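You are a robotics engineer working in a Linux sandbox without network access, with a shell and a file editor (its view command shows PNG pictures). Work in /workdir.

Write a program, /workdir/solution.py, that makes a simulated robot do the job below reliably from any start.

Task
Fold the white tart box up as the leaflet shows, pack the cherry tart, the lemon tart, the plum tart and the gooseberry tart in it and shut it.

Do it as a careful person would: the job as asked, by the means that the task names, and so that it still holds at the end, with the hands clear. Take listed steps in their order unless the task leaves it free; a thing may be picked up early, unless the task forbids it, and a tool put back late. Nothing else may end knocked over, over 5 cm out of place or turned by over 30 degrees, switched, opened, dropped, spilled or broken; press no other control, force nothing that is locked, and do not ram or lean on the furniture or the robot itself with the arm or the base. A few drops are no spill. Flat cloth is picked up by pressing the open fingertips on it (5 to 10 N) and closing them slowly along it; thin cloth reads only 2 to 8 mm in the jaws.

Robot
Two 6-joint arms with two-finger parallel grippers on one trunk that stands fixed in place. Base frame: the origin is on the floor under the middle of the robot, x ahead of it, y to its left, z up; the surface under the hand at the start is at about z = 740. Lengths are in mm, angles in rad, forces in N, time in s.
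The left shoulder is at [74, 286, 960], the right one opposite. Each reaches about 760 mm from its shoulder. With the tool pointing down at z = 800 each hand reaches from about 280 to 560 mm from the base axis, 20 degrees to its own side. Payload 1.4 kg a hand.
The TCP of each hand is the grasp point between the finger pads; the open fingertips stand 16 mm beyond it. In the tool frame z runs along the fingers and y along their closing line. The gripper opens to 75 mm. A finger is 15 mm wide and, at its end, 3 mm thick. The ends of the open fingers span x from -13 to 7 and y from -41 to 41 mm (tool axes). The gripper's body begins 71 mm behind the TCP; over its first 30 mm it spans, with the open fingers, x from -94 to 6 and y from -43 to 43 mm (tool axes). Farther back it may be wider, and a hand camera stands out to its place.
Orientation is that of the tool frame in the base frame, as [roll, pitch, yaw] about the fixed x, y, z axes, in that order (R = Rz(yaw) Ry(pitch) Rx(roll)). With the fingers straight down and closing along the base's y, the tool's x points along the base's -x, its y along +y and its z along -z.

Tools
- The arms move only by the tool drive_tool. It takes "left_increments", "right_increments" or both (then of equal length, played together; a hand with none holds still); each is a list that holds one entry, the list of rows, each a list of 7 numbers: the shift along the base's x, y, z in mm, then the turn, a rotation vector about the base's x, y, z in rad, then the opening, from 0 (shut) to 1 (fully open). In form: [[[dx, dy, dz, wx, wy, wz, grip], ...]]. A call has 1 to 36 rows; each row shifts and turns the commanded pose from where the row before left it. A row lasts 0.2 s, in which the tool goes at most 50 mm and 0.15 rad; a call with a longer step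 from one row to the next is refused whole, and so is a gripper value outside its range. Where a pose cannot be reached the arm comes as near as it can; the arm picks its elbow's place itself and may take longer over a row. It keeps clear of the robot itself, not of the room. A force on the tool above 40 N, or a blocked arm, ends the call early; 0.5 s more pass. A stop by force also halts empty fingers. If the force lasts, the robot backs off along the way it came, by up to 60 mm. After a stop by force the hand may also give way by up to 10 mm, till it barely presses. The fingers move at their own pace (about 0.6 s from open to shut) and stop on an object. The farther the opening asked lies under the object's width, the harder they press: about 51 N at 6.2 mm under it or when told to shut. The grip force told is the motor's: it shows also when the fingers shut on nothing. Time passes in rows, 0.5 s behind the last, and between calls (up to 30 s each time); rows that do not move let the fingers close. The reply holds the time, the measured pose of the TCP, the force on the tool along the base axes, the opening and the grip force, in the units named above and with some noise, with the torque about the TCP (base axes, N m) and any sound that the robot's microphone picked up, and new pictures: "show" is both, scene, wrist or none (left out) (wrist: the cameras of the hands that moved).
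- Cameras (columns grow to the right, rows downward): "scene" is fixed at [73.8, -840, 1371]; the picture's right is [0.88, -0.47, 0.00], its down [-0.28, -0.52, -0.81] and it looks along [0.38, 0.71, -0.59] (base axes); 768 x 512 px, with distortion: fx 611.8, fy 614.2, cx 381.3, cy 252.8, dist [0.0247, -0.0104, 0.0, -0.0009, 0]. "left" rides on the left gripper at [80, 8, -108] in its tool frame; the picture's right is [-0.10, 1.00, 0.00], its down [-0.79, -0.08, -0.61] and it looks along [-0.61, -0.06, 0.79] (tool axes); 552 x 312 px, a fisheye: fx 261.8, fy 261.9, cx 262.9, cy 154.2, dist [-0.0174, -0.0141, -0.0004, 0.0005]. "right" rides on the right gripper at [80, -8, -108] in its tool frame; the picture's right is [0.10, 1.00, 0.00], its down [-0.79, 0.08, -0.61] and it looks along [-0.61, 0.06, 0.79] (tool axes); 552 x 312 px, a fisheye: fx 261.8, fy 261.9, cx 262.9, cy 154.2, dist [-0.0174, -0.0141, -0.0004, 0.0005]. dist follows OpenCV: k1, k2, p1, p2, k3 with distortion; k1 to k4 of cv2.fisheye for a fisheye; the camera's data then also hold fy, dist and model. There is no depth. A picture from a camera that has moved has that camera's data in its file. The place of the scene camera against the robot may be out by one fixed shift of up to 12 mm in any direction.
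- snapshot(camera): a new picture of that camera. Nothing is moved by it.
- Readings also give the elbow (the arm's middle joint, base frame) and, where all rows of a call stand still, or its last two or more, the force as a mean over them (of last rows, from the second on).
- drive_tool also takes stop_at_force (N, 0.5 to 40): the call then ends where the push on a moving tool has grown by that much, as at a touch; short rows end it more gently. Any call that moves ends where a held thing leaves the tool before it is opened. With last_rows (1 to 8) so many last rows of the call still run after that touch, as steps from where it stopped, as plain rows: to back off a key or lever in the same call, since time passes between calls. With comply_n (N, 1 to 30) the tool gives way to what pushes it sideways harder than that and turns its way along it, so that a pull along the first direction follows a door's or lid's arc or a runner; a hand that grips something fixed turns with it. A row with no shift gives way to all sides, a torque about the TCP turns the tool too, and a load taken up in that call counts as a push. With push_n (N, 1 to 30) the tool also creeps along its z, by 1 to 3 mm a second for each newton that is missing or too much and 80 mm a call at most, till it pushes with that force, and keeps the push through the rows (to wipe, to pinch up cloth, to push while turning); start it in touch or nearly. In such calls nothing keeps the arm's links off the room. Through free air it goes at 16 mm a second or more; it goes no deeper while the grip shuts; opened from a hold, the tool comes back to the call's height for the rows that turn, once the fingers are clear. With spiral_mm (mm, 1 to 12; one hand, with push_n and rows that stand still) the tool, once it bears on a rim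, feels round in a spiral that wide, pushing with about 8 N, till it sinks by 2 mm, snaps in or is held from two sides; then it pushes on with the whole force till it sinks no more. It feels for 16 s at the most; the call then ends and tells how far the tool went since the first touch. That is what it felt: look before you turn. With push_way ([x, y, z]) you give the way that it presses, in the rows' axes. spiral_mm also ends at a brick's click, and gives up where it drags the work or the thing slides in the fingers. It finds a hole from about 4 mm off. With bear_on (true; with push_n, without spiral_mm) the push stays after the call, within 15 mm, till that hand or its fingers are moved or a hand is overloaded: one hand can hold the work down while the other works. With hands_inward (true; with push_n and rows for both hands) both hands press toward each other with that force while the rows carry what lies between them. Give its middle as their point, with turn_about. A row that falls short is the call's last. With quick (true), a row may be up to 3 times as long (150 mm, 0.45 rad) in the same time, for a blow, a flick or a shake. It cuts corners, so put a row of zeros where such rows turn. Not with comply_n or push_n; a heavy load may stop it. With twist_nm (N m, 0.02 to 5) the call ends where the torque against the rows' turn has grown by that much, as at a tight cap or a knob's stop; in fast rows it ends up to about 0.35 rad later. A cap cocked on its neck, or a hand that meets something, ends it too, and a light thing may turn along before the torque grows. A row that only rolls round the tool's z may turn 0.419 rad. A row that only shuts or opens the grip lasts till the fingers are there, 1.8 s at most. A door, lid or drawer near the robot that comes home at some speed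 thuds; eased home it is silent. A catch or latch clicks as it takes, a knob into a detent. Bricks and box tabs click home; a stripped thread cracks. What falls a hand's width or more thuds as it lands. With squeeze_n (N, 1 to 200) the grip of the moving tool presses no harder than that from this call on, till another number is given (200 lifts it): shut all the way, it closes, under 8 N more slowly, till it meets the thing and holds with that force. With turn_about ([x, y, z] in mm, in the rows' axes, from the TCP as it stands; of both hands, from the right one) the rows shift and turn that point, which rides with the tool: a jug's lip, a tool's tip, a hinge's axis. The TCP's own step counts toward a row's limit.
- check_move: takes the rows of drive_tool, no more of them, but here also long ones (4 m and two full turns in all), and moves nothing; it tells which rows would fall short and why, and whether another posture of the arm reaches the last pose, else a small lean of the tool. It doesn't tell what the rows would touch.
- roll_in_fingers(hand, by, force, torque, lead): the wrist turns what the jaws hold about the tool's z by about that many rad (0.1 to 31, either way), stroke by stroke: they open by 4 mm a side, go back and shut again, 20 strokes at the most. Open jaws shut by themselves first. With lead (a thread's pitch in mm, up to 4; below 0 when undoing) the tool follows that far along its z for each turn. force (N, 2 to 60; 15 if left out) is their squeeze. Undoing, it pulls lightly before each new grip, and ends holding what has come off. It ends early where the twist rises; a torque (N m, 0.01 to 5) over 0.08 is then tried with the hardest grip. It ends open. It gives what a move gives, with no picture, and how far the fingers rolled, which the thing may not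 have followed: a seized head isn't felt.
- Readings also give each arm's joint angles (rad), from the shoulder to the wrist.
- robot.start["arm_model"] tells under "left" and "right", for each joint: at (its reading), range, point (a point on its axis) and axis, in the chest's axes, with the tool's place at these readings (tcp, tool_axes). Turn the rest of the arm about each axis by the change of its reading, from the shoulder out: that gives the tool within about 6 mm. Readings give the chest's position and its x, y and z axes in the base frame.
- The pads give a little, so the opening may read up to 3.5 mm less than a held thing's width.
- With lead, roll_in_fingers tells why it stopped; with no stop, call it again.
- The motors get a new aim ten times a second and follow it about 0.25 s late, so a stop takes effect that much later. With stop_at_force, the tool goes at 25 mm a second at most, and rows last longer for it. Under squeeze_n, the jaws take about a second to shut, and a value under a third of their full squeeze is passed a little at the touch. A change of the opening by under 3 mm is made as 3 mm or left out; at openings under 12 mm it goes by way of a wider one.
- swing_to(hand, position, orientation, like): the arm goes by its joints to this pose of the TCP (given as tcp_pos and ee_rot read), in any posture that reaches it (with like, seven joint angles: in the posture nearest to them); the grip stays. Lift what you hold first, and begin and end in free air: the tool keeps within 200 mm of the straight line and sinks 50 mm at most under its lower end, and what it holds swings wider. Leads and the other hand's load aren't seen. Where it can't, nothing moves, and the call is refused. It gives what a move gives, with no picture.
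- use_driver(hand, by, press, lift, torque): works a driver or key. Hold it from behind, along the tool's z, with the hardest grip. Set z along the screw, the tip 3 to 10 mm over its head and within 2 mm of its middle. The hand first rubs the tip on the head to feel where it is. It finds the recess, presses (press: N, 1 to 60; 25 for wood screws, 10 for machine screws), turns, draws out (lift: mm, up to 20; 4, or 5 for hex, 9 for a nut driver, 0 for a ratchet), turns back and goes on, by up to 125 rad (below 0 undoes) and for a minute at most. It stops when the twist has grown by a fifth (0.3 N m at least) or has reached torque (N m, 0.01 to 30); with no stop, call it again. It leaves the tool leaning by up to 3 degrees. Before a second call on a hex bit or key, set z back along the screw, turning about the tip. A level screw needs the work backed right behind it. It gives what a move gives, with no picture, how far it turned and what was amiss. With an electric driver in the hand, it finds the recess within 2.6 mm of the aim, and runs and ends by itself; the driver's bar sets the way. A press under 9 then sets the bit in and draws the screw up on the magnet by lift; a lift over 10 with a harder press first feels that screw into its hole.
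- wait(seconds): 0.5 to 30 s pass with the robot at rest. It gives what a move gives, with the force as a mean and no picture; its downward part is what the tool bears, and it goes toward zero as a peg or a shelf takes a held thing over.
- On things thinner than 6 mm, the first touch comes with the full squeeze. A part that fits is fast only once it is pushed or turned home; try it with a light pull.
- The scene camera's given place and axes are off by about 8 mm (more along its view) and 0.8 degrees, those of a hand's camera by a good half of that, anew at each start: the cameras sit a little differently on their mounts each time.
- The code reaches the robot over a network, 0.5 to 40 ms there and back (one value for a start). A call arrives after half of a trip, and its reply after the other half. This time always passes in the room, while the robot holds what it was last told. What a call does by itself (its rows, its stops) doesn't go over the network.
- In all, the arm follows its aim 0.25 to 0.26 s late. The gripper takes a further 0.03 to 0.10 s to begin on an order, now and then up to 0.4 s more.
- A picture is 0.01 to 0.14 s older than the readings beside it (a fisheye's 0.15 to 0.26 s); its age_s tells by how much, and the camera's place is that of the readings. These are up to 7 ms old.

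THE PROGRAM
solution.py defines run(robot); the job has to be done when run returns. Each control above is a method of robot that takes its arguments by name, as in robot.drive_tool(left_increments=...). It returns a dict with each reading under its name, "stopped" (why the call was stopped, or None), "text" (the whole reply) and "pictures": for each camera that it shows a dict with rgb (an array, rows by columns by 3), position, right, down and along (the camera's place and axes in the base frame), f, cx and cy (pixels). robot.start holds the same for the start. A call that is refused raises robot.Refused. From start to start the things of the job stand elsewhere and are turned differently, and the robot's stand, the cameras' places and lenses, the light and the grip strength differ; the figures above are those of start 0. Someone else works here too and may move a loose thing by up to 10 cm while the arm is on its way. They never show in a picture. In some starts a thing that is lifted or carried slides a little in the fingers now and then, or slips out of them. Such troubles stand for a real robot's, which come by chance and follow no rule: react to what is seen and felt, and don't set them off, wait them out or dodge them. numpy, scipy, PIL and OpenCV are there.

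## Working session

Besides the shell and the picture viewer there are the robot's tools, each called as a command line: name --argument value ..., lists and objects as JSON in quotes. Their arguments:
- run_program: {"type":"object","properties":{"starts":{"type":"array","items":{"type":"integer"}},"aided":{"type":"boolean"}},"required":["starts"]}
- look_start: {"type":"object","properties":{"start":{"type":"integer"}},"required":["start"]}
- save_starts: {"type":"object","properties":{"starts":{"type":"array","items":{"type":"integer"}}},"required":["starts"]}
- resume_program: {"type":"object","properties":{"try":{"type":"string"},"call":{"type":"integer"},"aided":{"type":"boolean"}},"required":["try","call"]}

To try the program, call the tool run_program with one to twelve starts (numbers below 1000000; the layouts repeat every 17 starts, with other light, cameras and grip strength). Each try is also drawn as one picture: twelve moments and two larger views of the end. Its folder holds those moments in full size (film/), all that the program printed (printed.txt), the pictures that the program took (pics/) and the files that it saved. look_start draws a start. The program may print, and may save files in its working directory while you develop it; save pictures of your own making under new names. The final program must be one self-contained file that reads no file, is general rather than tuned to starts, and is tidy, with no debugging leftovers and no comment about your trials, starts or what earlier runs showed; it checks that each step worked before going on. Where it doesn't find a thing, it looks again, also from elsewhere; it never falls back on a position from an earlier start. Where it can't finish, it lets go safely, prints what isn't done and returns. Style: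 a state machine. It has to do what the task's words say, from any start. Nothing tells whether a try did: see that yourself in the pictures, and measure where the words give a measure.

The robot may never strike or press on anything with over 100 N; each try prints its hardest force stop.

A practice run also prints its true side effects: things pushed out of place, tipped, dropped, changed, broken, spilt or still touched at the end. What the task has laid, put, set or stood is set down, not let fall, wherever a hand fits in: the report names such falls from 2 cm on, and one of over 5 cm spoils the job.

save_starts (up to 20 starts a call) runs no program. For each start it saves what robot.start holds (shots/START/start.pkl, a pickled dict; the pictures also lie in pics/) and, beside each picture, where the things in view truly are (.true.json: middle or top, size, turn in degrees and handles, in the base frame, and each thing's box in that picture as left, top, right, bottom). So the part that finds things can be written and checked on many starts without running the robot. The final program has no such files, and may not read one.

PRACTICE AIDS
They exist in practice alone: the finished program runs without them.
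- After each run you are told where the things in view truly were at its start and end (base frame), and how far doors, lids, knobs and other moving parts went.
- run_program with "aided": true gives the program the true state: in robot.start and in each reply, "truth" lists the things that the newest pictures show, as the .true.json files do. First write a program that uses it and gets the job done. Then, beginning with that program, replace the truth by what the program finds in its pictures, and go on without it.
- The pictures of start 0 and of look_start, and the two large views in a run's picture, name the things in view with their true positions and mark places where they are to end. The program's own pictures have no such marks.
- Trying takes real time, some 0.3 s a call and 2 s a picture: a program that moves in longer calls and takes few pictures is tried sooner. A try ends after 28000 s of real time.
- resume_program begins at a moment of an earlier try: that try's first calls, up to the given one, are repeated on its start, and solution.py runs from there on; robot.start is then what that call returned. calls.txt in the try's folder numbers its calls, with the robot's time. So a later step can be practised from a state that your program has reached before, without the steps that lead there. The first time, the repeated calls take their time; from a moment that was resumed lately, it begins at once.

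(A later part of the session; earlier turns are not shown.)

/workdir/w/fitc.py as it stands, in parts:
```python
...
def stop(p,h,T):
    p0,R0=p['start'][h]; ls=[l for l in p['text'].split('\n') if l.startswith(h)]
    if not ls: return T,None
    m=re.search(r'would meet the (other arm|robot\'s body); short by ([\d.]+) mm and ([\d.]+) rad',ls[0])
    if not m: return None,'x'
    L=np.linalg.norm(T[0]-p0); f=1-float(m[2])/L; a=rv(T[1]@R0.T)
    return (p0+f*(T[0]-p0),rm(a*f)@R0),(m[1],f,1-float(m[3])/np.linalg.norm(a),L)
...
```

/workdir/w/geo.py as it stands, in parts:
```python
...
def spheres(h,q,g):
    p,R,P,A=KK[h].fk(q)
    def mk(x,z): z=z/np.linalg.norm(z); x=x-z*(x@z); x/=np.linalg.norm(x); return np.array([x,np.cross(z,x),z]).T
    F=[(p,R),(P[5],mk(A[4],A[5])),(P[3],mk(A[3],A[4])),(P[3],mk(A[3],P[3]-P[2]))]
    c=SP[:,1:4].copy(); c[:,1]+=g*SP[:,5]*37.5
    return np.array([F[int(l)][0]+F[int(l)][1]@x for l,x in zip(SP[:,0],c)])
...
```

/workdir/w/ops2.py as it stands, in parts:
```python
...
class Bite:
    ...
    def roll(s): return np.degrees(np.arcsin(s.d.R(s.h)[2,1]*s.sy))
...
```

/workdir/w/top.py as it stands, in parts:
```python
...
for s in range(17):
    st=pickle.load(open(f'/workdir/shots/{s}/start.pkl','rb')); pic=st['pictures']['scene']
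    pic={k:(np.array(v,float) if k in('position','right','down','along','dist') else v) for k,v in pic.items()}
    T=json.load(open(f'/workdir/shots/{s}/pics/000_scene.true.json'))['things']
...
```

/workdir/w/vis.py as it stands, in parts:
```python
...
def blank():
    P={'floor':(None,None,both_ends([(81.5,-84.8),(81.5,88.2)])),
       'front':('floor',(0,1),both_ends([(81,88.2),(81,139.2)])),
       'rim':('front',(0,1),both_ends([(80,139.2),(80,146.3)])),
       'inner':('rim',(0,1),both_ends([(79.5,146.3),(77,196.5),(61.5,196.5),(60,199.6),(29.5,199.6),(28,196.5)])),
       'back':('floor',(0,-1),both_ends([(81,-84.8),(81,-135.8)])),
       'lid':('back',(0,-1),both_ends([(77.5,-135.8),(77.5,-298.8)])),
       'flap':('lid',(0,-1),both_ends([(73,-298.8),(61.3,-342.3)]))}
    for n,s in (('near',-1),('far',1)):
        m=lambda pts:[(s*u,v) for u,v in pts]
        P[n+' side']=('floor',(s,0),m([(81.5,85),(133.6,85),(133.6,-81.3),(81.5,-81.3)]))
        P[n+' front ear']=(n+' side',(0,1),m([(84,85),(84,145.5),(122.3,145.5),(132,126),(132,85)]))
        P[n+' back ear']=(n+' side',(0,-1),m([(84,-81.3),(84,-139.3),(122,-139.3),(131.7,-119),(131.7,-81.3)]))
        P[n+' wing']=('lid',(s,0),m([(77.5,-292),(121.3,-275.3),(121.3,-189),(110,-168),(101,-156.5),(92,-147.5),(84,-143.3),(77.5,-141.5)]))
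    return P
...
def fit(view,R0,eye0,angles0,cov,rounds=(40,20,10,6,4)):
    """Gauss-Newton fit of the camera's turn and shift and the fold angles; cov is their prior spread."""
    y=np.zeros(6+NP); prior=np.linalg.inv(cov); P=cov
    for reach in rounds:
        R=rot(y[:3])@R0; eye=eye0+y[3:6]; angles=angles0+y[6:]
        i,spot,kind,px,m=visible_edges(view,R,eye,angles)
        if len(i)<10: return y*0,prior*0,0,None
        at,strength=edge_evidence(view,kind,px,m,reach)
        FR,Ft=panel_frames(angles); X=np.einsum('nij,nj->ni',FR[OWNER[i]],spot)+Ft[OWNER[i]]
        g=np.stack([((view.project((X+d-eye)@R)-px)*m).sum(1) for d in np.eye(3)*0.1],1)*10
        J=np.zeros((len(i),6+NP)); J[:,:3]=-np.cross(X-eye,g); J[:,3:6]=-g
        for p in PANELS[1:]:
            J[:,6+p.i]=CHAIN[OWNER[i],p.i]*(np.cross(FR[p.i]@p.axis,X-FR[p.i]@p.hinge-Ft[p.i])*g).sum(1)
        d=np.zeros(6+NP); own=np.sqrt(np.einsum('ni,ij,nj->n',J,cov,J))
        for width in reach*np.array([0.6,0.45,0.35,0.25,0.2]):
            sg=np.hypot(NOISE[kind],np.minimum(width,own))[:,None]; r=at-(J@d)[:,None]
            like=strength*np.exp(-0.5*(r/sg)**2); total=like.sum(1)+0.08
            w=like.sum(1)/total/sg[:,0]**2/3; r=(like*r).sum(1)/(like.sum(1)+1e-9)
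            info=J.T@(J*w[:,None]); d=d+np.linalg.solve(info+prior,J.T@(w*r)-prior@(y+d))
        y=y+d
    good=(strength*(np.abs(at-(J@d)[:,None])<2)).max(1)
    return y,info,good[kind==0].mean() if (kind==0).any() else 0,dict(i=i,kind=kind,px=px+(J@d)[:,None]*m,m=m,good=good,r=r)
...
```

```bash
cd /workdir/w; mkdir -p src; cat > src/a_arm.py <<'E'
"""Folds the white tart box, packs the four tarts in it and shuts it.

Lengths are in mm, forces in N, joint angles in rad; tool and fold angles are in degrees.
"""
import itertools
from collections import namedtuple

import cv2
import numpy as np
from scipy.spatial.transform import Rotation

X, Y, Z = np.eye(3)
TABLE = 740.0
HANDS = ('left', 'right')


class Trouble(Exception):
    """The job cannot go on."""


# ---------------------------------------------------------------- geometry

def vec(*v):
    return np.array(v, float)


def unit(v):
    return v / (np.linalg.norm(v, axis=-1, keepdims=True) + 1e-12)


def sin(deg):
    return np.sin(np.radians(deg))


def cos(deg):
    return np.cos(np.radians(deg))


def rot(w):
    return cv2.Rodrigues(np.array(w, float))[0]


def turn(axis, deg):
    return rot(axis * np.radians(deg))


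def rotvec(R):
    return Rotation.from_matrix(R).as_rotvec()


def ori(yaw=0, pitch=0, roll=0):
    """Tool axes: fingers down and camera toward -x at zero; pitch leans the hand to the camera's side."""
    return turn(Z, yaw) @ turn(X, roll) @ turn(Y, 180 - pitch)


def other(hand):
    return HANDS[hand == 'left']


# ---------------------------------------------------------------- the arms

JOINTS = [0, 1, 3, 4, 5, 6]
SERVO = vec(80, 80, 80, 10, 10, 10) * 1000
FLEX = vec(0, 0, 0, 0, 0, 0)
FRICTION = vec(4.5, 11, 9, 7, 6.5, 6.5) / 1000
SHOULDER, UPPER, FORE, WRIST, ELBOW_SET = 20.0, 264.0, 252.24, 74.0, 0.2402
WRIST_IN_TOOL = vec(-44.05, 0, -166.3)
OPEN = 75.0
TIP = vec(0, 0, 16)

# Spheres that wrap a hand and forearm: link, centre, radius, and the way they ride with the fingers.
HULL = np.array([
    (0, -3, 0, 10, 7, 1), (0, -3, 0, 10, 7, -1), (0, -5, 8, -20, 10, 1), (0, -5, -8, -20, 10, -1),
    (0, -5, 18, -46, 12, 1), (0, -5, -18, -46, 12, -1), (0, -87, -25, -65, 10, -1), (0, -87, 27, -62, 8, 1),
    (0, 8, -32, -71, 9, -1), (0, 8, 32, -71, 9, 1), (0, -68, 48, -92, 5, 0), (0, -37, -51, -100, 5, 0),
    (0, -37, 51, -100, 5, 0), (0, -97, 24, -93, 6, 0), (0, -84, -42, -94, 8, 0), (0, -44, 0, -90, 25, 0),
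    (0, -43, 0, -158, 33, 0), (0, 89, 0, -121, 12, 0), (0, 29, 2, -135, 7, 0),
    (1, -84.7, 14.5, -6.5, 6.7, 0), (1, -72.8, 12.4, -43.4, 25.1, 0), (2, -1, 0, -2, 52, 0),
    (2, 1.6, -71, 66, 36.5, 0), (3, -8, -12, -46, 31, 0), (3, -9, 19, -167, 23, 0)])
HULL_LINK, HULL_RADIUS = HULL[:, 0].astype(int), HULL[:, 4]

Way = namedtuple('Way', 'at R opening force point', defaults=(np.zeros(3), TIP))
Way.__doc__ = 'The tool with axes R, its own spot `point` at `at`, exerting `force` there.'


class Arm:
    """One arm: its kinematics, what is known of its errors, and what it was last told."""

    def __init__(self, name, start):
        self.name = name
        self.side = 1 if name == 'left' else -1
        self.root = vec(60, 300 * self.side, 960)
        self.limits = np.array(start['arm_model'][name]['range'])[JOINTS]
        self.errors = np.zeros(18)
        self.read(start)
        self.let_go()

    def read(self, reply):
        self.q = np.array(reply[self.name + '_joint angles'])[JOINTS]
        self.tcp = np.array(reply[self.name + '_tcp_pos'])
        self.axes = Rotation.from_euler('xyz', reply[self.name + '_ee_rot']).as_matrix()
        self.opening = reply[self.name + '_opening']

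    def let_go(self):
        """Takes the present readings as the command, as the robot does after a stop."""
        self.command = self.tcp, self.axes
        self.aim = self.q.copy()
        self.lead = np.zeros(6)
        self.torque = np.zeros(6)
        self.force = np.zeros(3)
        self.asked = min(self.opening, OPEN)

    @property
    def offset(self):
        return self.errors[:6] + self.errors[6:12]

    def true_joints(self):
        return self.q + self.offset - FLEX * self.torque

    def forward(self, q):
        """The TCP, the tool's axes, and a point on and the direction of each joint's axis."""
        s = self.side
        out = vec(np.cos(q[0]), -s * np.sin(q[0]), 0)
        across = vec(-out[1], out[0], 0)
        link = lambda a: np.sin(a) * out + np.cos(a) * Z
        shoulder = self.root + SHOULDER * out
        elbow = shoulder + UPPER * link(q[1])
        cuff = elbow + FORE * link(q[1] + q[2] - ELBOW_SET)
        lean = q[1] + q[2] + q[3]
        wrist = cuff + WRIST * link(lean)
        n = link(lean + np.pi / 2)
        z = np.sin(q[4]) * link(lean) - s * np.cos(q[4]) * across
        m = np.cos(q[4]) * s * link(lean) + np.sin(q[4]) * across
        c6, s6 = np.cos(q[5]), s * np.sin(q[5])
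        R = np.array([c6 * n - s6 * m, s6 * n + c6 * m, z]).T
        return (wrist - R @ WRIST_IN_TOOL, R, np.array([self.root, shoulder, elbow, cuff, wrist, wrist]),
                np.array([-s * Z, across, across, across, -s * n, -s * z]))

    def inverse(self, tcp, R):
        """The joint angles for a pose, and the reach that is left over."""
        s = self.side
        w = tcp + R @ WRIST_IN_TOOL - self.root
        a = np.arctan2(w[1], w[0])
        out, across, z = vec(np.cos(a), np.sin(a), 0), vec(-np.sin(a), np.cos(a), 0), R[:, 2]
        lean = np.arctan2(z @ out, z[2]) % (2 * np.pi)
        n = np.cos(lean) * out - np.sin(lean) * Z
        r, h = w @ out - SHOULDER - WRIST * np.sin(lean), w[2] - WRIST * np.cos(lean)
        d = np.hypot(r, h)
        bend = np.arccos(np.clip((d * d - UPPER ** 2 - FORE ** 2) / (2 * UPPER * FORE), -1, 1))
        up = np.arctan2(r, h) - np.arctan2(FORE * np.sin(bend), UPPER + FORE * np.cos(bend))
        q = vec(-s * a, up, bend + ELBOW_SET, lean - up - bend - ELBOW_SET,
                np.arccos(np.clip(-s * z @ across, -1, 1)), s * np.arctan2(n @ R[:, 1], n @ R[:, 0]))
        return q, UPPER + FORE - d

    def solve(self, way):
        """True joint angles and joint torques for a way point, and how far it is from being out of reach."""
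        q, spare = self.inverse(way.at - way.R @ way.point, way.R)
        torque = np.zeros(6)
        if np.any(way.force):
            _, _, points, axes = self.forward(q)
            torque = np.cross(axes, way.at - points) @ way.force
        told = q - self.offset + (FLEX + 1 / SERVO) * torque
        bend = min(told[2], q[2]) - ELBOW_SET
        room = min((told - self.limits[:, 0]).min(), (self.limits[:, 1] - told).min(), bend - 0.2)
        return q, torque, 200 * room + min(spare, 0)

    def hull(self, q, opening):
        tcp, R, points, axes = self.forward(q)

        def frame(x, z):
            z = unit(z)
            return np.array([x, np.cross(z, x), z]).T
        origins = np.array([tcp, points[4] + 39.6 * self.side * axes[4] + 35.3 * axes[5], points[3], points[3]])
        frames = np.array([R, frame(axes[4], axes[5]), frame(axes[3], axes[4]), frame(axes[3], points[3] - points[2])])
        centres = HULL[:, 1:4] + np.outer(HULL[:, 5], Y) * opening / 2
        return origins[HULL_LINK] + np.einsum('nij,nj->ni', frames[HULL_LINK], centres)

    def here(self, point=TIP):
        """The way point that the arm is holding."""
        tcp, R = self.forward(self.aim + self.offset)[:2]
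        return Way(tcp + R @ point, R, self.asked, self.force, point)

    def row(self, way):
        """The drive row that takes the arm on to a way point, with friction and give allowed for."""
        q, self.torque, _ = self.solve(way)
        aim = q - self.offset
        self.lead = np.clip(self.lead + 8 * (aim - self.aim), -FRICTION, FRICTION)
        self.aim, self.force, self.asked = aim, way.force, way.opening
        tcp, R = self.forward(aim + self.lead + (FLEX + 1 / SERVO) * self.torque)[:2]
        row = [*(tcp - self.command[0]), *rotvec(R @ self.command[1].T), np.clip(way.opening / OPEN, 0, 1)]
        self.command = tcp, R
        return [float(x) for x in row]
E
cat > t6.py <<'E'
exec(open('src/a_arm.py').read())
import geo
np.set_printoptions(precision=3)
for h in HANDS:
    a=Arm(h,geo.ST); K=geo.KK[h]
    for k in range(2):
        q=np.array([.3,.6,1.2,1.0,1.5,.2])+np.random.randn(6)*.3; p,R,P,A=K.fk(q); f=a.forward(q)
        print(h,f[0]-p,abs(f[1]-R).max(),abs(f[3]-A).max(1),abs(np.cross(f[2]-P,A)).max(),abs(a.inverse(*f[:2])[0]-q).max(),np.linalg.norm(a.hull(q,75)-geo.spheres(h,q,1),axis=1)[-7:])
E
python t6.py; cat fitc2.out | tail -30; cat fitc2.py | head -40
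```

```text
left [ 0.006 -0.216 -0.061] 8.60434610674976e-05 [0. 0. 0. 0. 0. 0.] 0.2016408658672333 2.220446049250313e-16 [ 0.218 80.847 80.847  0.244  0.246  0.245  0.247]
left [ 0.022 -0.228 -0.12 ] 0.00012250028921312328 [0. 0. 0. 0. 0. 0.] 0.2242690790419637 2.498001805406602e-16 [ 0.246 80.785 80.786  0.21   0.206  0.211  0.215]
right [-0.11  -0.181 -0.084] 8.625716569635525e-05 [0. 0. 0. 0. 0. 0.] 0.20440070146115374 1.1102230246251565e-15 [ 0.221 39.51  39.512  0.251  0.251  0.252  0.26 ]
right [-0.082 -0.119 -0.059] 7.016572657422143e-05 [0. 0. 0. 0. 0. 0.] 0.19999999999998863 4.440892098500626e-16 [ 0.151 39.579 39.582  0.232  0.234  0.233  0.237]
0 [-46.4 -28.6  -1.2  25.7  46.1] [-49.5 -45.9 -32.5]
500 [-11.2  -5.6   0.3   6.1  13.9] [-23.4 -11.7  -3.1]
1000 [-10.6  -5.4   0.4   6.2  14. ] [-21.8 -11.5  -2.2]
1500 [-10.1  -5.2   0.3   6.1  14.3] [-22.2 -10.5  -2. ]
2000 [-10.1  -5.2   0.3   6.1  14.3] [-22.2 -10.5  -2. ]
[-10.1  -5.2   0.3   6.1  14.3] [-22.2 -10.5  -2. ]
[[   0.     3.1   58.4  -46.4    6.1    1.    43. ]
 [   0.   -87.   -25.6  -65.2   10.1   -1.   169.6]
 [   0.   -86.4   29.9  -60.8    6.2    1.    79.3]
 [   0.    10.3  -32.2  -71.1    9.4   -1.    72.2]
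 [   0.   -68.    47.9  -91.9    4.1    0.    60.2]
 [   0.   -37.1  -51.3 -100.     5.3    0.    75.8]
 [   0.   -97.6   24.   -92.7    5.3    0.    84.7]
 [   0.   -84.4  -41.6  -94.2    7.5    0.   124.4]
 [   0.   -43.2    0.2 -158.3   33.2    0.   198.8]
 [   0.    89.2    0.3 -120.9   10.2    0.    77.8]
 [   0.    29.4    2.3 -135.5    6.8    0.    33.9]
 [   1.   -84.7   14.5   -6.5    6.7    0.   204.7]
 [   1.   -72.8   12.4  -43.4   25.1    0.   502.6]
 [   2.    -1.1   -0.6   -2.4   52.3    0.   232.8]
 [   2.     1.6  -71.3   66.2   36.5    0.   619.1]
 [   3.    -7.6  -12.7  -45.8   30.6    0.     9. ]
 [   3.    -9.    18.9 -167.1   22.8    0.     0. ]]
import sys; sys.path.insert(0,'/workdir/w')
from dev import *
D=pickle.load(open('w/coll.pkl','rb'))
def fr(F):
    p,R,P,A,e=F
    def mk(x,z): z=z/np.linalg.norm(z); x=x-z*(x@z); x/=np.linalg.norm(x); return np.array([x,np.cross(z,x),z]).T
    return [(p,R),(P[5],mk(A[4],A[5])),(P[3],mk(A[3],A[4])),(P[3],mk(A[3],P[3]-P[2]))]
A=[d for d in D if d['kind']=='arm' and d['A'][4]<1 and d['B'][4]<1]
def pack(k): f=[fr(d[k]) for d in A]; return np.array([[x[0] for x in g] for g in f]),np.array([[x[1] for x in g] for g in f])
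ta,Ra=pack('A'); tb,Rb=pack('B'); y=np.array([d['w'] is not None for d in A]); g=np.array([d['g'] for d in A])
ma=np.array([1 if d['h']=='left' else -1 for d in A])
# link, x,y,z, r, finger side
S=[(0,-3,0,0,10,1),(0,-3,0,0,10,-1),(0,-10,8,-40,15,1),(0,-10,-8,-40,15,-1),(0,-15,25,-85,30,0),(0,-15,-25,-85,30,0),(0,-75,25,-85,30,0),(0,-75,-25,-85,30,0),(0,-44,0,-130,40,0),(0,80,0,-115,30,0),(0,30,0,-125,20,0),
   (1,0,0,-30,40,0),(1,-40,0,-35,40,0),(2,0,0,0,45,0),(2,0,0,60,45,0),(3,0,0,-80,45,0),(3,0,0,-160,45,0)]
S=np.array(S,float); L=S[:,0].astype(int); C=S[:,1:4].copy(); r=S[:,4].copy(); fs=S[:,5]
def world(t,R,m):
    c=C[None]+np.zeros((len(g),1,1)); c[:,:,1]+=g[:,None]*fs*37.5
    pass
    return t[:,L]+np.einsum('nkij,nkj->nki',R[:,L],c)
mC=np.zeros_like(C); vC=mC+0; mr=r*0; vr=r*0; n=np.arange(len(g))
for it in range(2500):
    a=world(ta,Ra,ma); b=world(tb,Rb,-ma); dd=a[:,:,None]-b[:,None]; dist=np.linalg.norm(dd,axis=3); s=dist-r[:,None]-r[None]
    T=max(0.7,8*(1-it/1500)); w=np.exp(-(s-s.min((1,2),keepdims=True))/T); w/=w.sum((1,2),keepdims=True); v=(w*s).sum((1,2))
    e=np.where(y,v,np.minimum(v,0)); ge=np.clip(e,-5,5)
    u=dd/dist[...,None]*(w*ge[:,None,None])[...,None]
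    ga=np.einsum('nkij,nki->nkj',Ra[:,L],u.sum(2)); gb=-np.einsum('nkij,nki->nkj',Rb[:,L],u.sum(1))
    pass
    gC=(ga+gb).sum(0); gr=-((w.sum(2)+w.sum(1))*ge[:,None]).sum(0)
    lr=0.8*(1-it/2600)
    mC=0.9*mC+0.1*gC; vC=0.99*vC+0.01*gC**2; mr=0.9*mr+0.1*gr; vr=0.99*vr+0.01*gr**2
    C-=lr*mC/(np.sqrt(vC)+5); r-=lr*mr/(np.sqrt(vr)+5)
    if it%500==0: print(it,np.percentile(v[y],[1,10,50,90,99]),np.percentile(v[~y],[0,1,10]))
print(np.percentile(v[y],[1,10,50,90,99]),np.percentile(v[~y],[0,1,10]))
print(np.c_[L,C,r,fs,(w.sum(2)+w.sum(1))[y].sum(0)])
```

```bash
cd /workdir/w; python - <<'E'
import re
s=open('src/a_arm.py').read()
a=s.index("    def hull("); b=s.index("    def here(")
s=s[:a]+'''    def links(self, q):
        """Origins and axes of the tool, the wrist, the cuff and the forearm."""
        tcp, R, points, axes = self.forward(q)
        pairs = ((self.side * axes[4], R[:, 2]), (axes[3], unit(points[4] - points[3])),
                 (axes[3], unit(points[3] - points[2])))
        return points[[0, 4, 3, 3]] + np.outer([1, 0, 0, 0], tcp - points[0]), \\
            np.array([R] + [np.array([x, np.cross(z, x), z]).T for x, z in pairs])

    def hull(self, q, opening):
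        origins, frames = self.links(q)
        centres = HULL[:, 1:4] + np.outer(HULL[:, 5], Y) * opening / 2
        return origins[HULL_LINK] + np.einsum('nij,nj->ni', frames[HULL_LINK], centres)

'''+s[b:]
open('src/a_arm.py','w').write(s)
E
cat > fitc3.py <<'E'
exec(open('src/a_arm.py').read())
import geo,pickle
np.set_printoptions(precision=1,suppress=True)
D=pickle.load(open('coll.pkl','rb')); AR={h:Arm(h,geo.ST) for h in HANDS}
A=[d for d in D if d['kind']=='arm' and d['A'][4]<1 and d['B'][4]<1]; print(len(A))
def pack(k):
    f=[]
    for d in A:
        a=AR[d['h'] if k=='A' else other(d['h'])]; f.append(a.links(a.inverse(*d[k][:2])[0]))
    return np.array([x[0] for x in f]),np.array([x[1] for x in f])
ta,Ra=pack('A'); tb,Rb=pack('B'); y=np.array([d['w'] is not None for d in A]); g=np.array([d['g'] for d in A])
S=[(0,-3,0,10,7,1),(0,-3,0,10,7,-1),(0,-5,8,-20,10,1),(0,-5,-8,-20,10,-1),(0,-5,18,-46,12,1),(0,-5,-18,-46,12,-1),
(0,-87,-25,-65,10,-1),(0,-87,27,-62,8,1),(0,8,-32,-71,9,-1),(0,8,32,-71,9,1),(0,-37,-51,-100,5,0),(0,-37,51,-100,5,0),(0,-90,35,-93,8,0),(0,-90,-35,-94,8,0),(0,-44,0,-90,25,0),
(0,-43,0,-158,33,0),(0,89,0,-121,12,0),(0,29,2,-135,7,0),(1,70,0,0,30,0),(1,0,0,0,30,0),(2,0,0,0,50,0),(2,0,70,70,35,0),(3,0,0,-60,31,0),(3,0,0,-160,28,0)]
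S=np.array(S,float); L=S[:,0].astype(int); C=S[:,1:4].copy(); r=S[:,4].copy(); fs=S[:,5]; free=(np.arange(len(S))>=6)*1.
def world(t,R):
    c=C[None]+np.zeros((len(g),1,1)); c[:,:,1]+=g[:,None]*fs*37.5
    return t[:,L]+np.einsum('nkij,nkj->nki',R[:,L],c)
mC=np.zeros_like(C); vC=mC+0; mr=r*0; vr=r*0; N=700
for it in range(N):
    a=world(ta,Ra); b=world(tb,Rb); dd=a[:,:,None]-b[:,None]; dist=np.linalg.norm(dd,axis=3); s=dist-r[:,None]-r[None]
    T=max(0.7,5*(1-it/400)); w=np.exp(-(s-s.min((1,2),keepdims=True))/T); w/=w.sum((1,2),keepdims=True); v=(w*s).sum((1,2))
    e=np.where(y,v,np.minimum(v,0)); ge=np.clip(e,-5,5); u=dd/dist[...,None]*(w*ge[:,None,None])[...,None]
    gC=(np.einsum('nkij,nki->nkj',Ra[:,L],u.sum(2))-np.einsum('nkij,nki->nkj',Rb[:,L],u.sum(1))).sum(0); gr=-((w.sum(2)+w.sum(1))*ge[:,None]).sum(0)
    lr=0.8*(1-it/(N+30)); mC=0.9*mC+0.1*gC; vC=0.99*vC+0.01*gC**2; mr=0.9*mr+0.1*gr; vr=0.99*vr+0.01*gr**2
    C-=lr*mC/(np.sqrt(vC)+5)*free[:,None]; r-=lr*mr/(np.sqrt(vr)+5)*free
    if it%350==0: print(it,np.percentile(v[y],[1,10,50,90,99]),np.percentile(v[~y],[0,1,10]))
print(np.percentile(v[y],[1,10,50,90,99]),np.percentile(v[~y],[0,1,10]))
print(np.c_[L,C,r,fs,(w.sum(2)+w.sum(1))[y].sum(0)])
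E
time python fitc3.py
```

```text
1773
0 [-19.8  -8.2   1.1   8.4  15.6] [-26.2 -23.5  -9.7]
350 [-11.2  -5.6  -0.2   5.4  11.3] [-18.6 -12.7  -4.9]
[-11.2  -5.5  -0.2   5.3  11.5] [-18.6 -12.7  -4.9]
[[   0.    -3.     0.    10.     7.     1.    14.3]
 [   0.    -3.     0.    10.     7.    -1.    16. ]
 [   0.    -5.     8.   -20.    10.     1.    23.8]
 [   0.    -5.    -8.   -20.    10.    -1.    27.1]
 [   0.    -5.    18.   -46.    12.     1.    54.2]
 [   0.    -5.   -18.   -46.    12.    -1.    56.9]
 [   0.   -91.9  -24.8  -62.     6.2   -1.   113.7]
 [   0.   -94.2   26.   -61.1    3.6    1.    67.8]
 [   0.     4.   -30.9  -76.1    2.8   -1.    37.7]
 [   0.    -3.8   43.9  -75.6   -0.8    1.    24.4]
 [   0.   -48.4  -41.7  -89.1    5.9    0.    61.1]
 [   0.   -58.6   49.6  -80.     3.8    0.    44.1]
 [   0.   -96.9   30.2  -82.8    7.     0.    99.2]
 [   0.   -91.1  -34.7  -81.5    7.2    0.   117.3]
 [   0.   -29.3    9.4 -102.7    2.2    0.     7. ]
 [   0.   -41.6    2.9 -159.1   31.2    0.   107.5]
 [   0.    90.4    1.3 -126.6    9.3    0.    69.6]
 [   0.    37.1    0.8 -125.1    5.3    0.    25. ]
 [   1.    72.4   -0.6    1.2   31.5    0.  1039.7]
 [   1.    13.     0.3    4.8   30.     0.    97.7]
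 [   2.    -0.8    7.8    8.8   48.3    0.   187.5]
 [   2.    -1.2   70.    50.3   30.8    0.   253.1]
 [   3.    -1.8    9.1  -14.1   49.     0.    43. ]
 [   3.    -7.8    2.5 -162.4   19.8    0.     0. ]]
real	0m46.387s
user	0m45.724s
sys	0m0.852s
```

```bash
cd /workdir/w; python - <<'E'
s=open('src/a_arm.py').read()
a=s.index("HULL = np.array(["); b=s.index("HULL_LINK,")
s=s[:a]+'''HULL = np.array(
    [(0, x, s * y, z, r, s * ride) for s in (-1, 1) for x, y, z, r, ride in (
        (-3, 2, 10, 7, 1), (-7, 6, -18, 11, 1), (-5, 14, -46, 12, 1), (-35, 8, -42, 12, 1),
        (-90, 25, -62, 7, -1), (2, 33, -76, 6, 1), (-50, 44, -86, 8, 0), (-92, 33, -82, 9, 0))]
    + [(0, -44, 0, -100, 28, 0), (0, -43, 0, -159, 32, 0), (0, 88, 0, -124, 15, 0), (0, 40, 0, -125, 9, 0),
       (1, 72, 0, 0, 32, 0), (1, 13, 0, 4, 31, 0), (2, 0, 8, 8, 48, 0), (2, 0, 70, 50, 31, 0),
       (3, 0, 9, -14, 49, 0), (3, 0, 0, -95, 32, 0), (3, 0, 0, -170, 30, 0)])
'''+s[b:]
open('src/a_arm.py','w').write(s)
E
cat > src/b_see.py <<'E'


# ---------------------------------------------------------------- the carton

CARD = 3.0


def mirrored(half):
    return half + [(-u, v) for u, v in half[::-1]]


def blank():
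    """Each panel's parent, the way it points from its crease, and its outline in the flat blank.

    The carton's frame has its origin in the middle of the floor, u across it and v toward the front wall.
    """
    panels = {
        'floor': (None, (0, 0), mirrored([(81.5, -84.8), (81.5, 88.2)])),
        'front': ('floor', (0, 1), mirrored([(81, 88.2), (81, 139.2)])),
        'rim': ('front', (0, 1), mirrored([(80, 139.2), (80, 146.3)])),
        'inner': ('rim', (0, 1), mirrored([(79.5, 146.3), (77, 196.5), (61.5, 196.5), (60, 199.6),
                                           (29.5, 199.6), (28, 196.5)])),
        'back': ('floor', (0, -1), mirrored([(81, -84.8), (81, -135.8)])),
        'lid': ('back', (0, -1), mirrored([(77.5, -135.8), (77.5, -298.8)])),
        'flap': ('lid', (0, -1), mirrored([(73, -298.8), (61.3, -342.3)]))}
    for name, s in (('near', -1), ('far', 1)):
        side = name + ' side'
        for part, parent, out, outline in (
                (' side', 'floor', (s, 0), [(81.5, 85), (133.6, 85), (133.6, -81.3), (81.5, -81.3)]),
                (' front ear', side, (0, 1), [(84, 85), (84, 145.5), (122.3, 145.5), (132, 126), (132, 85)]),
                (' back ear', side, (0, -1), [(84, -81.3), (84, -139.3), (122, -139.3), (131.7, -119), (131.7, -81.3)]),
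                (' wing', 'lid', (s, 0), [(77.5, -292), (121.3, -275.3), (121.3, -189), (110, -168), (101, -156.5),
                                          (92, -147.5), (84, -143.3), (77.5, -141.5)])):
            panels[name + part] = parent, out, [(s * u, v) for u, v in outline]
    return panels


class Panel:
    def __init__(self, name, parent, out, outline):
        self.name, self.index, self.parent = name, INDEX[name], INDEX.get(parent)
        self.outline = np.c_[outline, np.zeros(len(outline))]
        self.out = vec(*out, 0)
        self.hinge = self.outline[0]
        self.axis = np.cross(self.out, Z)
        self.length = ((self.outline - self.hinge) @ self.out).max()
        self.chain = {self.index} | (PANELS[parent].chain if parent else set())

    def holds(self, spots):
        a = self.outline[:, None]
        b = np.roll(a, -1, 0)
        u, v = spots[:, 0], spots[:, 1]
        cut = a[..., 0] + (v - a[..., 1]) * (b[..., 0] - a[..., 0]) / (b[..., 1] - a[..., 1] + 1e-12)
        return (((a[..., 1] > v) != (b[..., 1] > v)) & (u < cut)).sum(0) % 2 == 1


INDEX = {name: i for i, name in enumerate(blank())}
PANELS = {}
for _name, _spec in blank().items():
    PANELS[_name] = Panel(_name, *_spec)
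FOLDS = list(PANELS.values())[1:]
MOVES = np.array([[i in p.chain for i in range(len(PANELS))] for p in PANELS.values()], float)
CUT, CREASE, SLOT = range(3)


def panel_frames(angles):
    """Turn and shift that take each panel from the flat blank to its place at these fold angles."""
    R, t = np.tile(np.eye(3), (len(PANELS), 1, 1)), np.tile(Z * CARD / 2, (len(PANELS), 1))
    for p in FOLDS:
        R[p.index] = R[p.parent] @ turn(p.axis, angles[p.index])
        t[p.index] = t[p.parent] + (R[p.parent] - R[p.index]) @ p.hinge
    return R, t


def edge_marks(step=7.0):
    """Spots along all cuts, creases and slots: panel, kind, place, direction and outward normal."""
    marks = [(0, SLOT, s * u, 82, 0, *X, *Y) for s in (-1, 1) for u in range(33, 58, 6)]
    for p in PANELS.values():
        ends = np.roll(p.outline, -1, 0)
        sense = np.sign(np.cross(p.outline, ends)[:, 2].sum())
        for a, b in zip(p.outline, ends):
            n = round(np.linalg.norm(b - a) / step)
            for x in (a + (b - a) * (k + 0.5) / n for k in range(n)):
                if not any(c.parent == p.index and abs((x - c.hinge) @ c.out) < 0.1
                           and (x - c.outline[0]) @ (x - c.outline[-1]) < 0 for c in FOLDS):
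                    creased = p.parent is not None and abs((x - p.hinge) @ p.out) < 0.1
                    marks.append((p.index, CREASE if creased else CUT, *x, *unit(b - a),
                                  *np.cross(unit(b - a), Z) * sense))
    marks = np.array(marks)
    return marks[:, 0].astype(int), marks[:, 1].astype(int), marks[:, 2:5], marks[:, 5:8], marks[:, 8:]


OWNER, KIND, SPOT, ALONG, OUTWARD = edge_marks()


def first_hit(frames, eye, spots):
    """For rays from the eye through the spots: the panel met first (or -1), and how far on, the spot being at 1."""
    depth, who = np.full(len(spots), np.inf), np.full(len(spots), -1)
    for p, R, t in zip(PANELS.values(), *frames):
        e, d = (eye - t) @ R, (spots - eye) @ R
        k = (np.sign(e[2]) * CARD / 2 - e[2]) / np.where(np.abs(d[:, 2]) < 1e-9, 1e-9, d[:, 2])
        hit = (k > 0) & (k < depth) & p.holds(e + k[:, None] * d)
        depth[hit], who[hit] = k[hit], p.index
    return who, depth


# ---------------------------------------------------------------- pictures

OUTLINE, OVERLAP, GROOVE, BEND = range(4)
EDGE_NOISE = vec(0.6, 1.2, 1.0, 1.5)
FINGER_ENDS = np.array([vec(7, -40, 16), vec(7, 40, 16)])
Edges = namedtuple('Edges', 'mark spot look place across pixel normal')


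class View:
    """A picture from a hand's fisheye camera."""

    def __init__(self, picture):
        self.rgb = picture['rgb']
        self.focal, self.centre = vec(picture['f'], picture['fy']), vec(picture['cx'], picture['cy'])
        self.dist = picture['dist']
        log = np.log(cv2.GaussianBlur(self.rgb.astype(np.float32), (0, 0), 0.7) + 4)
        lum, warm = log.mean(2), log[..., 0] - log[..., 2]
        bright = lum > np.percentile(lum, 88)
        lum, warm = lum - np.median(lum[bright]), warm - np.percentile(warm[bright], 30)
        self.light = np.exp(lum)
        self.card = np.clip((0.5 - warm) / 0.25, 0, 1) * np.clip((lum + 0.95) / 0.3, 0, 1)
        robot = cv2.morphologyEx(np.uint8((lum < -0.75) & (warm < 0.3)), cv2.MORPH_OPEN, np.ones((5, 5)))
        self.hidden = np.float32(cv2.dilate(robot, np.ones((7, 7))))

    def spread(self, angle):
        k, a = self.dist, np.minimum(angle * angle, 2.6)
        return 1 + a * (k[0] + a * (k[1] + a * (k[2] + a * k[3])))

    def project(self, c):
        r = np.hypot(c[..., 0], c[..., 1]) + 1e-9
        angle = np.arctan2(r, c[..., 2])
        return c[..., :2] * (angle * self.spread(angle) / r)[..., None] * self.focal + self.centre

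    def rays(self, pixels):
        m = (pixels - self.centre) / self.focal
        angle = r = np.linalg.norm(m, axis=-1, keepdims=True) + 1e-9
        for _ in range(8):
            angle = r / self.spread(angle)
        return np.concatenate([m * np.sin(angle) / r, np.cos(angle)], -1)

    @staticmethod
    def sample(image, pixels, outside=0):
        grid = np.float32(pixels).reshape(-1, pixels.shape[-2], 2)
        return cv2.remap(np.float32(image), grid, None, cv2.INTER_LINEAR,
                         borderValue=outside).reshape(pixels.shape[:-1])

    def finger_end(self, guess):
        """The pixel of a dark fingertip's end, if it stands against something light."""
        x0, y0 = int(guess[0]) - 30, int(guess[1]) - 32
        patch = cv2.resize(np.float32(self.rgb[y0:y0 + 75, x0:x0 + 60, 0]), None, fx=4, fy=4,
                           interpolation=cv2.INTER_CUBIC)
        dark = np.percentile(patch[-40:], 15)
        level = dark * 1.3 + 5
        for _ in range(2):
            mask = cv2.morphologyEx(np.uint8(patch < level), cv2.MORPH_OPEN, np.ones((5, 5)))
            count, labels, stats, _ = cv2.connectedComponentsWithStats(mask)
            k = 1 + np.argmax(stats[1:, 4]) if count > 1 else 0
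            top = stats[k, 1]
            if top < 24:
                return None
            x = np.nonzero(labels[top:top + 8] == k)[1].mean()
            behind = np.median(patch[top - 20:top - 8, max(int(x) - 10, 0):int(x) + 10])
            level = (dark + behind) / 2
        end = vec(x0 + (x + 0.5) / 4 - 0.5, y0 + top / 4 - 0.5)
        return end if behind > 2 * dark and self.card[int(end[1]) - 5, int(end[0])] > 0.7 else None

    def edges(self, R, eye, angles, in_picture=True):
        """The carton's edges that a camera with axes R at `eye` (both in the carton's frame) should show."""
        frames = panel_frames(angles)
        placed = lambda v: np.einsum('nij,nj->ni', frames[0][OWNER], v)
        dot = lambda a, b: (a * b).sum(1)
        along, outward, face = placed(ALONG), placed(OUTWARD), frames[0][OWNER][:, :, 2]
        place = placed(SPOT) + frames[1][OWNER]
        ray = unit(place - eye)
        across = unit(np.cross(along, ray))
        across *= np.sign(dot(across, outward))[:, None]
        lip = np.outer(np.sign(np.where(KIND == CUT, dot(across, face), -dot(ray, face))), Z * CARD / 2)
        place = place + placed(lip)
        far = np.linalg.norm(place - eye, axis=1)
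        depth = first_hit(frames, eye, place - 0.6 * outward)[1]
        seen = (1 - depth) * far < 3 + CARD / np.maximum(np.abs(dot(ray, face)), 0.15)
        step = across * far[:, None] / self.focal[0]
        behind, depth = first_hit(frames, eye, place + 2 * step)
        free = (behind < 0) & (first_hit(frames, eye, place + 5 * step)[0] < 0)
        flat = (np.abs(angles[OWNER]) < 17) | (KIND == SLOT)
        look = np.select([free, KIND == CUT, flat], [OUTLINE, OVERLAP, GROOVE], BEND)
        seen &= ~((look == OVERLAP) & (((depth - 1) * far < 6) | (behind < 0))) & (np.abs(dot(ray, along)) < 0.95)
        pixel = self.project((place - eye) @ R)
        normal = unit(self.project((place + along - eye) @ R) - pixel)[:, ::-1] * (-1, 1)
        normal *= np.sign(dot(self.project((place + across - eye) @ R) - pixel, normal))[:, None]
        if in_picture:
            seen &= self.sample(self.hidden, pixel, 1) < 0.5
        return Edges(*(a[seen] for a in (np.arange(len(seen)), SPOT + lip, look, place, across, pixel, normal)))

    def evidence(self, edges, reach):
        """Up to four offsets across each edge at which the picture shows such an edge, and how clearly."""
        line = edges.pixel[:, None] + np.arange(-reach - 4, reach + 5)[:, None] * edges.normal[:, None]
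        aside = (edges.normal[:, ::-1] * (2, -2))[:, None]

        def profile(image, outside=0):
            values = sum(self.sample(image, line + j * aside, outside) for j in (-1, 0, 1)) / 3
            return lambda j: values[:, 4 + j:values.shape[1] - 4 + j]
        light, card, hidden = profile(self.light), profile(self.card), profile(self.hidden, 1)
        level = np.maximum(light(-2), light(2)) + 1e-3
        drop = (light(-1) - light(1)) / level
        outline = drop.clip(0) * (card(-3) - card(3)).clip(0, 1) / 0.15
        overlap = np.abs(drop) * np.maximum(card(-3), card(3)) / 0.06
        groove = (np.minimum(light(-4), light(4)) - light(0)).clip(0) / level * np.minimum(card(-4), card(4)) / 0.05
        sign = np.choose(edges.look[:, None], [outline, overlap, groove, np.maximum(overlap, groove)])
        sign *= hidden(0) < 0.1
        a, b, c = sign[:, :-2], sign[:, 1:-1], sign[:, 2:]
        peaks = np.where((b > a) & (b >= c), b, 0)
        best = np.argsort(-peaks, 1)[:, :4]
        a, b, c, peaks = (np.take_along_axis(x, best, 1) for x in (a, b, c, peaks))
        offset = best + 1 - reach + 0.5 * (a - c) / np.minimum(a - 2 * b + c, -1e-6)
        return offset.clip(-reach, reach), np.tanh(peaks) ** 2

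    def fit(self, R0, eye0, angles0, spread, reaches=(40, 20, 10, 6, 4)):
        """Fits the camera's turn and shift and the fold angles, whose prior covariance is `spread`.

        Gives the change, the information that the picture holds, the edges and how well each was matched.
        """
        y, prior = np.zeros(len(spread)), np.linalg.inv(spread)
        for reach in reaches:
            R, eye, angles = rot(y[:3]) @ R0, eye0 + y[3:6], angles0 + y[6:]
            edges = self.edges(R, eye, angles)
            if len(edges.mark) < 10:
                return 0 * y, 0 * prior, edges, np.zeros(len(edges.mark))
            offset, clarity = self.evidence(edges, reach)
            slope = np.stack([((self.project((edges.place + d - eye) @ R) - edges.pixel) * edges.normal).sum(1)
                              for d in np.eye(3) / 10], 1) * 10
            J = np.c_[-np.cross(edges.place - eye, slope), -slope, MOVES[OWNER[edges.mark]]]
            J[:, 6] = 0
            for p, Rp, tp in zip(FOLDS, *(f[1:] for f in panel_frames(angles))):
                swing = np.cross(Rp @ p.axis, edges.place - Rp @ p.hinge - tp)
                J[:, 6 + p.index] *= np.radians((swing * slope).sum(1))
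            step, doubt = np.zeros(len(y)), np.sqrt(np.einsum('ni,ij,nj->n', J, spread, J))
            for width in reach * vec(0.6, 0.45, 0.35, 0.25, 0.2):
                sigma = np.hypot(EDGE_NOISE[edges.look], np.minimum(width, doubt))
                miss = offset - (J @ step)[:, None]
                odds = clarity * np.exp(-0.5 * (miss / sigma[:, None]) ** 2)
                weight = odds.sum(1) / (odds.sum(1) + 0.08) / sigma ** 2 / 3
                miss = (odds * miss).sum(1) / (odds.sum(1) + 1e-9)
                info = J.T @ (J * weight[:, None])
                step = step + np.linalg.solve(info + prior, J.T @ (weight * miss) - prior @ (y + step))
            y = y + step
        return y, info, edges, (clarity * (np.abs(offset - (J @ step)[:, None]) < 2)).max(1)


# ---------------------------------------------------------------- keeping track

ARM_DOUBT = np.r_[[0.04] * 6, [0.002] * 3, [0.004] * 3, [0.01] * 3, [4.5] * 3]
BOX, ANGLES = 36, 42


class Tracker:
    """A Kalman filter over the arms' errors, the carton's pose and its fold angles.

    An arm's errors are its joints' offsets, their play, and the turn and shift of its camera on the mount.
    """

    def __init__(self, arms, start):
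        self.arms = arms
        self.origin, self.R = vec(420, 50, TABLE), np.eye(3)
        self.angles = np.zeros(len(PANELS))
        self.P = np.diag(np.r_[ARM_DOUBT, ARM_DOUBT, [1e-4] * 3, [0.3] * 3, [0.3] * len(PANELS)] ** 2)
        self.last_q = {h: arms[h].q for h in HANDS}
        self.fingers_seen = dict.fromkeys(HANDS, 0)
        self.mount = {}
        for h in HANDS:
            arm, p = arms[h], start['pictures'][h]
            axes = Rotation.from_matrix(np.array([p['right'], p['down'], p['along']]).T).as_matrix()
            self.mount[h] = arm.axes.T @ axes, arm.axes.T @ (p['position'] - arm.tcp)

    def __getitem__(self, name):
        return self.angles[INDEX[name]]

    def at(self, *spot):
        return self.origin + self.R @ np.hstack(spot)

    def expect(self, name, angle, doubt):
        i = ANGLES + INDEX[name]
        self.angles[INDEX[name]] = angle
        self.P[i] = self.P[:, i] = 0
        self.P[i, i] = doubt ** 2

    def loosen(self, shift=0.0, yaw=0.0, folds=0.0):
        self.P[BOX:, BOX:] += np.diag(np.r_[0, 0, np.radians(yaw), shift, shift, 0, [folds] * len(PANELS)] ** 2)

    def camera_in_tool(self, hand):
        (axes, eye), errors = self.mount[hand], self.arms[hand].errors
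        return rot(errors[12:15]) @ axes, eye + errors[15:]

    def camera(self, hand):
        """The camera's axes and place in the base frame."""
        arm = self.arms[hand]
        tcp, R = arm.forward(arm.true_joints())[:2]
        axes, eye = self.camera_in_tool(hand)
        return R @ axes, tcp + R @ eye

    def local(self, hand):
        axes, eye = self.camera(hand)
        return self.R.T @ axes, self.R.T @ (eye - self.origin)

    def correct(self, change):
        for k, h in enumerate(HANDS):
            self.arms[h].errors += change[18 * k:18 * k + 18]
        self.R = rot(change[BOX:BOX + 3]) @ self.R
        self.origin = self.origin + change[BOX + 3:ANGLES]
        self.angles = self.angles + change[ANGLES:]

    def forget_play(self, hand):
        """The play in the joints is drawn anew, the more so the farther the arm has gone."""
        arm, k = self.arms[hand], 18 * HANDS.index(hand)
        play = slice(k + 6, k + 12)
        keep = 0.97 * np.exp(-np.linalg.norm(arm.q - self.last_q[hand]) / 0.8)
        self.last_q[hand] = arm.q
        arm.errors[6:12] *= keep
        self.P[play] *= keep
        self.P[:, play] *= keep
        self.P[play, play] += (1 - keep ** 2) * np.diag(ARM_DOUBT[6:12] ** 2)

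    def see_fingers(self, hand, view):
        """Ties the camera to the fingertips, where both show clearly."""
        if self.fingers_seen[hand] >= 3 or self.arms[hand].opening < OPEN - 1:
            return
        axes, eye = self.camera_in_tool(hand)
        show = lambda d: view.project((FINGER_ENDS - eye - d[3:]) @ rot(d[:3]) @ axes).ravel()
        expected = show(np.zeros(6))
        ends = [view.finger_end(p) for p in expected.reshape(2, 2)]
        if any(e is None for e in ends):
            return
        H, k = np.zeros((4, len(self.P))), 18 * HANDS.index(hand)
        H[:, k + 12:k + 18] = np.array([show(d) - expected for d in np.eye(6) / 1000]).T * 1000
        miss, S = np.ravel(ends) - expected, H @ self.P @ H.T + np.eye(4) * 0.7 ** 2
        if miss @ np.linalg.solve(S, miss) < 16:
            gain = self.P @ H.T @ np.linalg.inv(S)
            self.correct(gain @ miss)
            self.P -= gain @ S @ gain.T
            self.fingers_seen[hand] += 1

    def sensitivity(self, hand):
        """How the camera's pose in the carton's frame, and the fold angles, follow from the state."""
        arm, k = self.arms[hand], 18 * HANDS.index(hand)
        _, R, points, axes = arm.forward(arm.true_joints())
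        eye = self.camera(hand)[1]
        H = np.zeros((6 + len(PANELS), len(self.P)))
        H[:6, k:k + 6] = H[:6, k + 6:k + 12] = np.r_[axes.T, np.cross(axes, eye - points).T]
        H[:3, k + 12:k + 15] = H[3:6, k + 15:k + 18] = R
        H[:6, BOX:ANGLES] = -np.eye(6)
        H[3:6, BOX:BOX + 3] = -np.cross(np.eye(3), eye - self.origin).T
        H[:3], H[3:6] = self.R.T @ H[:3], self.R.T @ H[3:6]
        H[6:, ANGLES:] = np.eye(len(PANELS))
        return H

    def see_carton(self, hand, view):
        """Fits the carton to a picture and takes the fit in if it is good; gives the share of outline matched."""
        H = self.sensitivity(hand)
        S = H @ self.P @ H.T
        y, info, edges, matched = view.fit(*self.local(hand), self.angles, S)
        outline = edges.look == OUTLINE
        share = matched[outline].sum() / max(outline.sum(), 15)
        self.last = edges, matched, y, info
        if share > 0.5:
            gain = self.P @ H.T @ np.linalg.inv(S)
            self.correct(gain @ y)
            self.P -= gain @ (S - np.linalg.inv(np.linalg.inv(S) + info)) @ gain.T
            self.P = (self.P + self.P.T) / 2
        return share

    def search(self, views, reach, twist, step=10.0):
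        """Moves the carton to where, within this reach and twist, its outline best parts light from dark."""
        shifts = np.arange(-reach, reach + 1, step)
        shifts = np.array([vec(u, v, 0) for u in shifts for v in shifts])
        twists = np.arange(-twist, twist + 1, 4.0)
        score = np.zeros((len(twists), len(shifts)))
        for hand, view in views.items():
            R, eye = self.local(hand)
            edges = view.edges(R, eye, self.angles, in_picture=False)
            pick = np.flatnonzero(edges.look == OUTLINE)[::3]
            spots = np.r_[edges.place[pick] - 12 * edges.across[pick], edges.place[pick] + 12 * edges.across[pick]]
            lightness = cv2.blur((2 * view.card - 1) * (1 - view.hidden), (5, 5))
            for row, angle in zip(score, twists):
                seen = view.sample(lightness, view.project(((spots @ turn(Z, angle).T - eye) @ R)[None]
                                                           + (shifts @ R)[:, None]))
                row += np.minimum(seen[:, :len(pick)], -seen[:, len(pick):]).sum(1)
        i, j = np.unravel_index(np.argmax(score), score.shape)
        self.origin, self.R = self.at(shifts[j]), self.R @ turn(Z, twists[i])
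        self.loosen(shift=10, yaw=3)
E
cat > src/c_move.py <<'E'


# ---------------------------------------------------------------- moving

def between(a, b, step, twist):
    """How many rows it takes from one way point to the next."""
    return max(1, int(np.ceil(max(
        np.linalg.norm(b.at - a.at) / step, np.linalg.norm(rotvec(b.R @ a.R.T)) / twist,
        np.linalg.norm(b.force - a.force) / 2.5))))


def blend(a, b, share):
    return Way(a.at + (b.at - a.at) * share, rot(rotvec(b.R @ a.R.T) * share) @ a.R, b.opening,
               a.force + (b.force - a.force) * share, b.point)


def by_point(way, point):
    """The same way point, told by another spot of the tool."""
    return way._replace(at=way.at + way.R @ (point - way.point), point=point)


class Rig:
    """The robot's two arms and cameras."""

    def __init__(self, robot):
        self.robot = robot
        self.arms = {h: Arm(h, robot.start) for h in HANDS}
        self.box = Tracker(self.arms, robot.start)

    def take(self, reply):
        for arm in self.arms.values():
            arm.read(reply)
        self.reply = reply
        return reply

    def drive(self, ways, **options):
        """Drives one row to each way point; tells whether all were played."""
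        count = max(len(w) for w in ways.values())
        for first in range(0, count, 36):
            rows = {h + '_increments': [[self.arms[h].row(w[min(i, len(w) - 1)])
                                         for i in range(first, min(first + 36, count))]] for h, w in ways.items()}
            reply = self.take(self.robot.drive_tool(**rows, show='none', **options))
            if reply['stopped']:
                for h in ways:
                    self.arms[h].let_go()
                return False
        return True

    def follow(self, paths, step=30.0, twist=0.11, **options):
        """Takes the hands along straight lines through their way points, in step with each other."""
        rows = {h: [] for h in paths}
        now = {h: self.arms[h].here() for h in paths}
        for i in range(max(len(p) for p in paths.values())):
            goals = {h: p[min(i, len(p) - 1)] for h, p in paths.items()}
            now = {h: by_point(now[h], goals[h].point) for h in paths}
            count = max(between(now[h], goals[h], step, twist) for h in paths)
            for h in paths:
                rows[h] += [blend(now[h], goals[h], (k + 1) / count) for k in range(count)]
            now = goals
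        return self.drive(rows, **options)

    def swing(self, goals):
        """Takes the hands to their goals by even turns of the joints."""
        ends = {h: (self.arms[h].aim + self.arms[h].offset, self.arms[h].solve(g)[0]) for h, g in goals.items()}
        pace = vec(0.06, 0.06, 0.07, 0.09, 0.11, 0.11)
        count = 1 + int(max(np.linalg.norm((b - a) / pace) for a, b in ends.values()))
        return self.drive({h: [Way(*self.arms[h].forward(q)[:2], goals[h].opening, point=np.zeros(3))
                               for q in np.linspace(a, b, count + 1)[1:]] for h, (a, b) in ends.items()})

    def view(self, hand):
        view = View(self.take(self.robot.snapshot(camera=hand))['pictures'][hand])
        self.box.forget_play(hand)
        self.box.see_fingers(hand, view)
        return view
E
grep -n "snapshot" /workdir/runs/*/calls.txt | head -3; ls /workdir/runs/030*/pics | head; head -5 /workdir/runs/030_start0/calls.txt | cut -c1-200; du -sh /workdir/runs; df -h /workdir | tail -1
```

```text
/workdir/runs/023_start14/calls.txt:86:86 96.2 s snapshot
/workdir/runs/030_start0/pics:
000_left.json
000_left.png
000_right.json
000_right.png
000_scene.json
000_scene.png
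008_left.json
008_left.png
008_right.json
1 0.1 s check_move
2 2.6 s drive_tool
3 2.6 s check_move
4 3.6 s drive_tool
5 3.6 s check_move
518M	/workdir/runs
/dev/vda        252G  2.0G   80G   3% /
```

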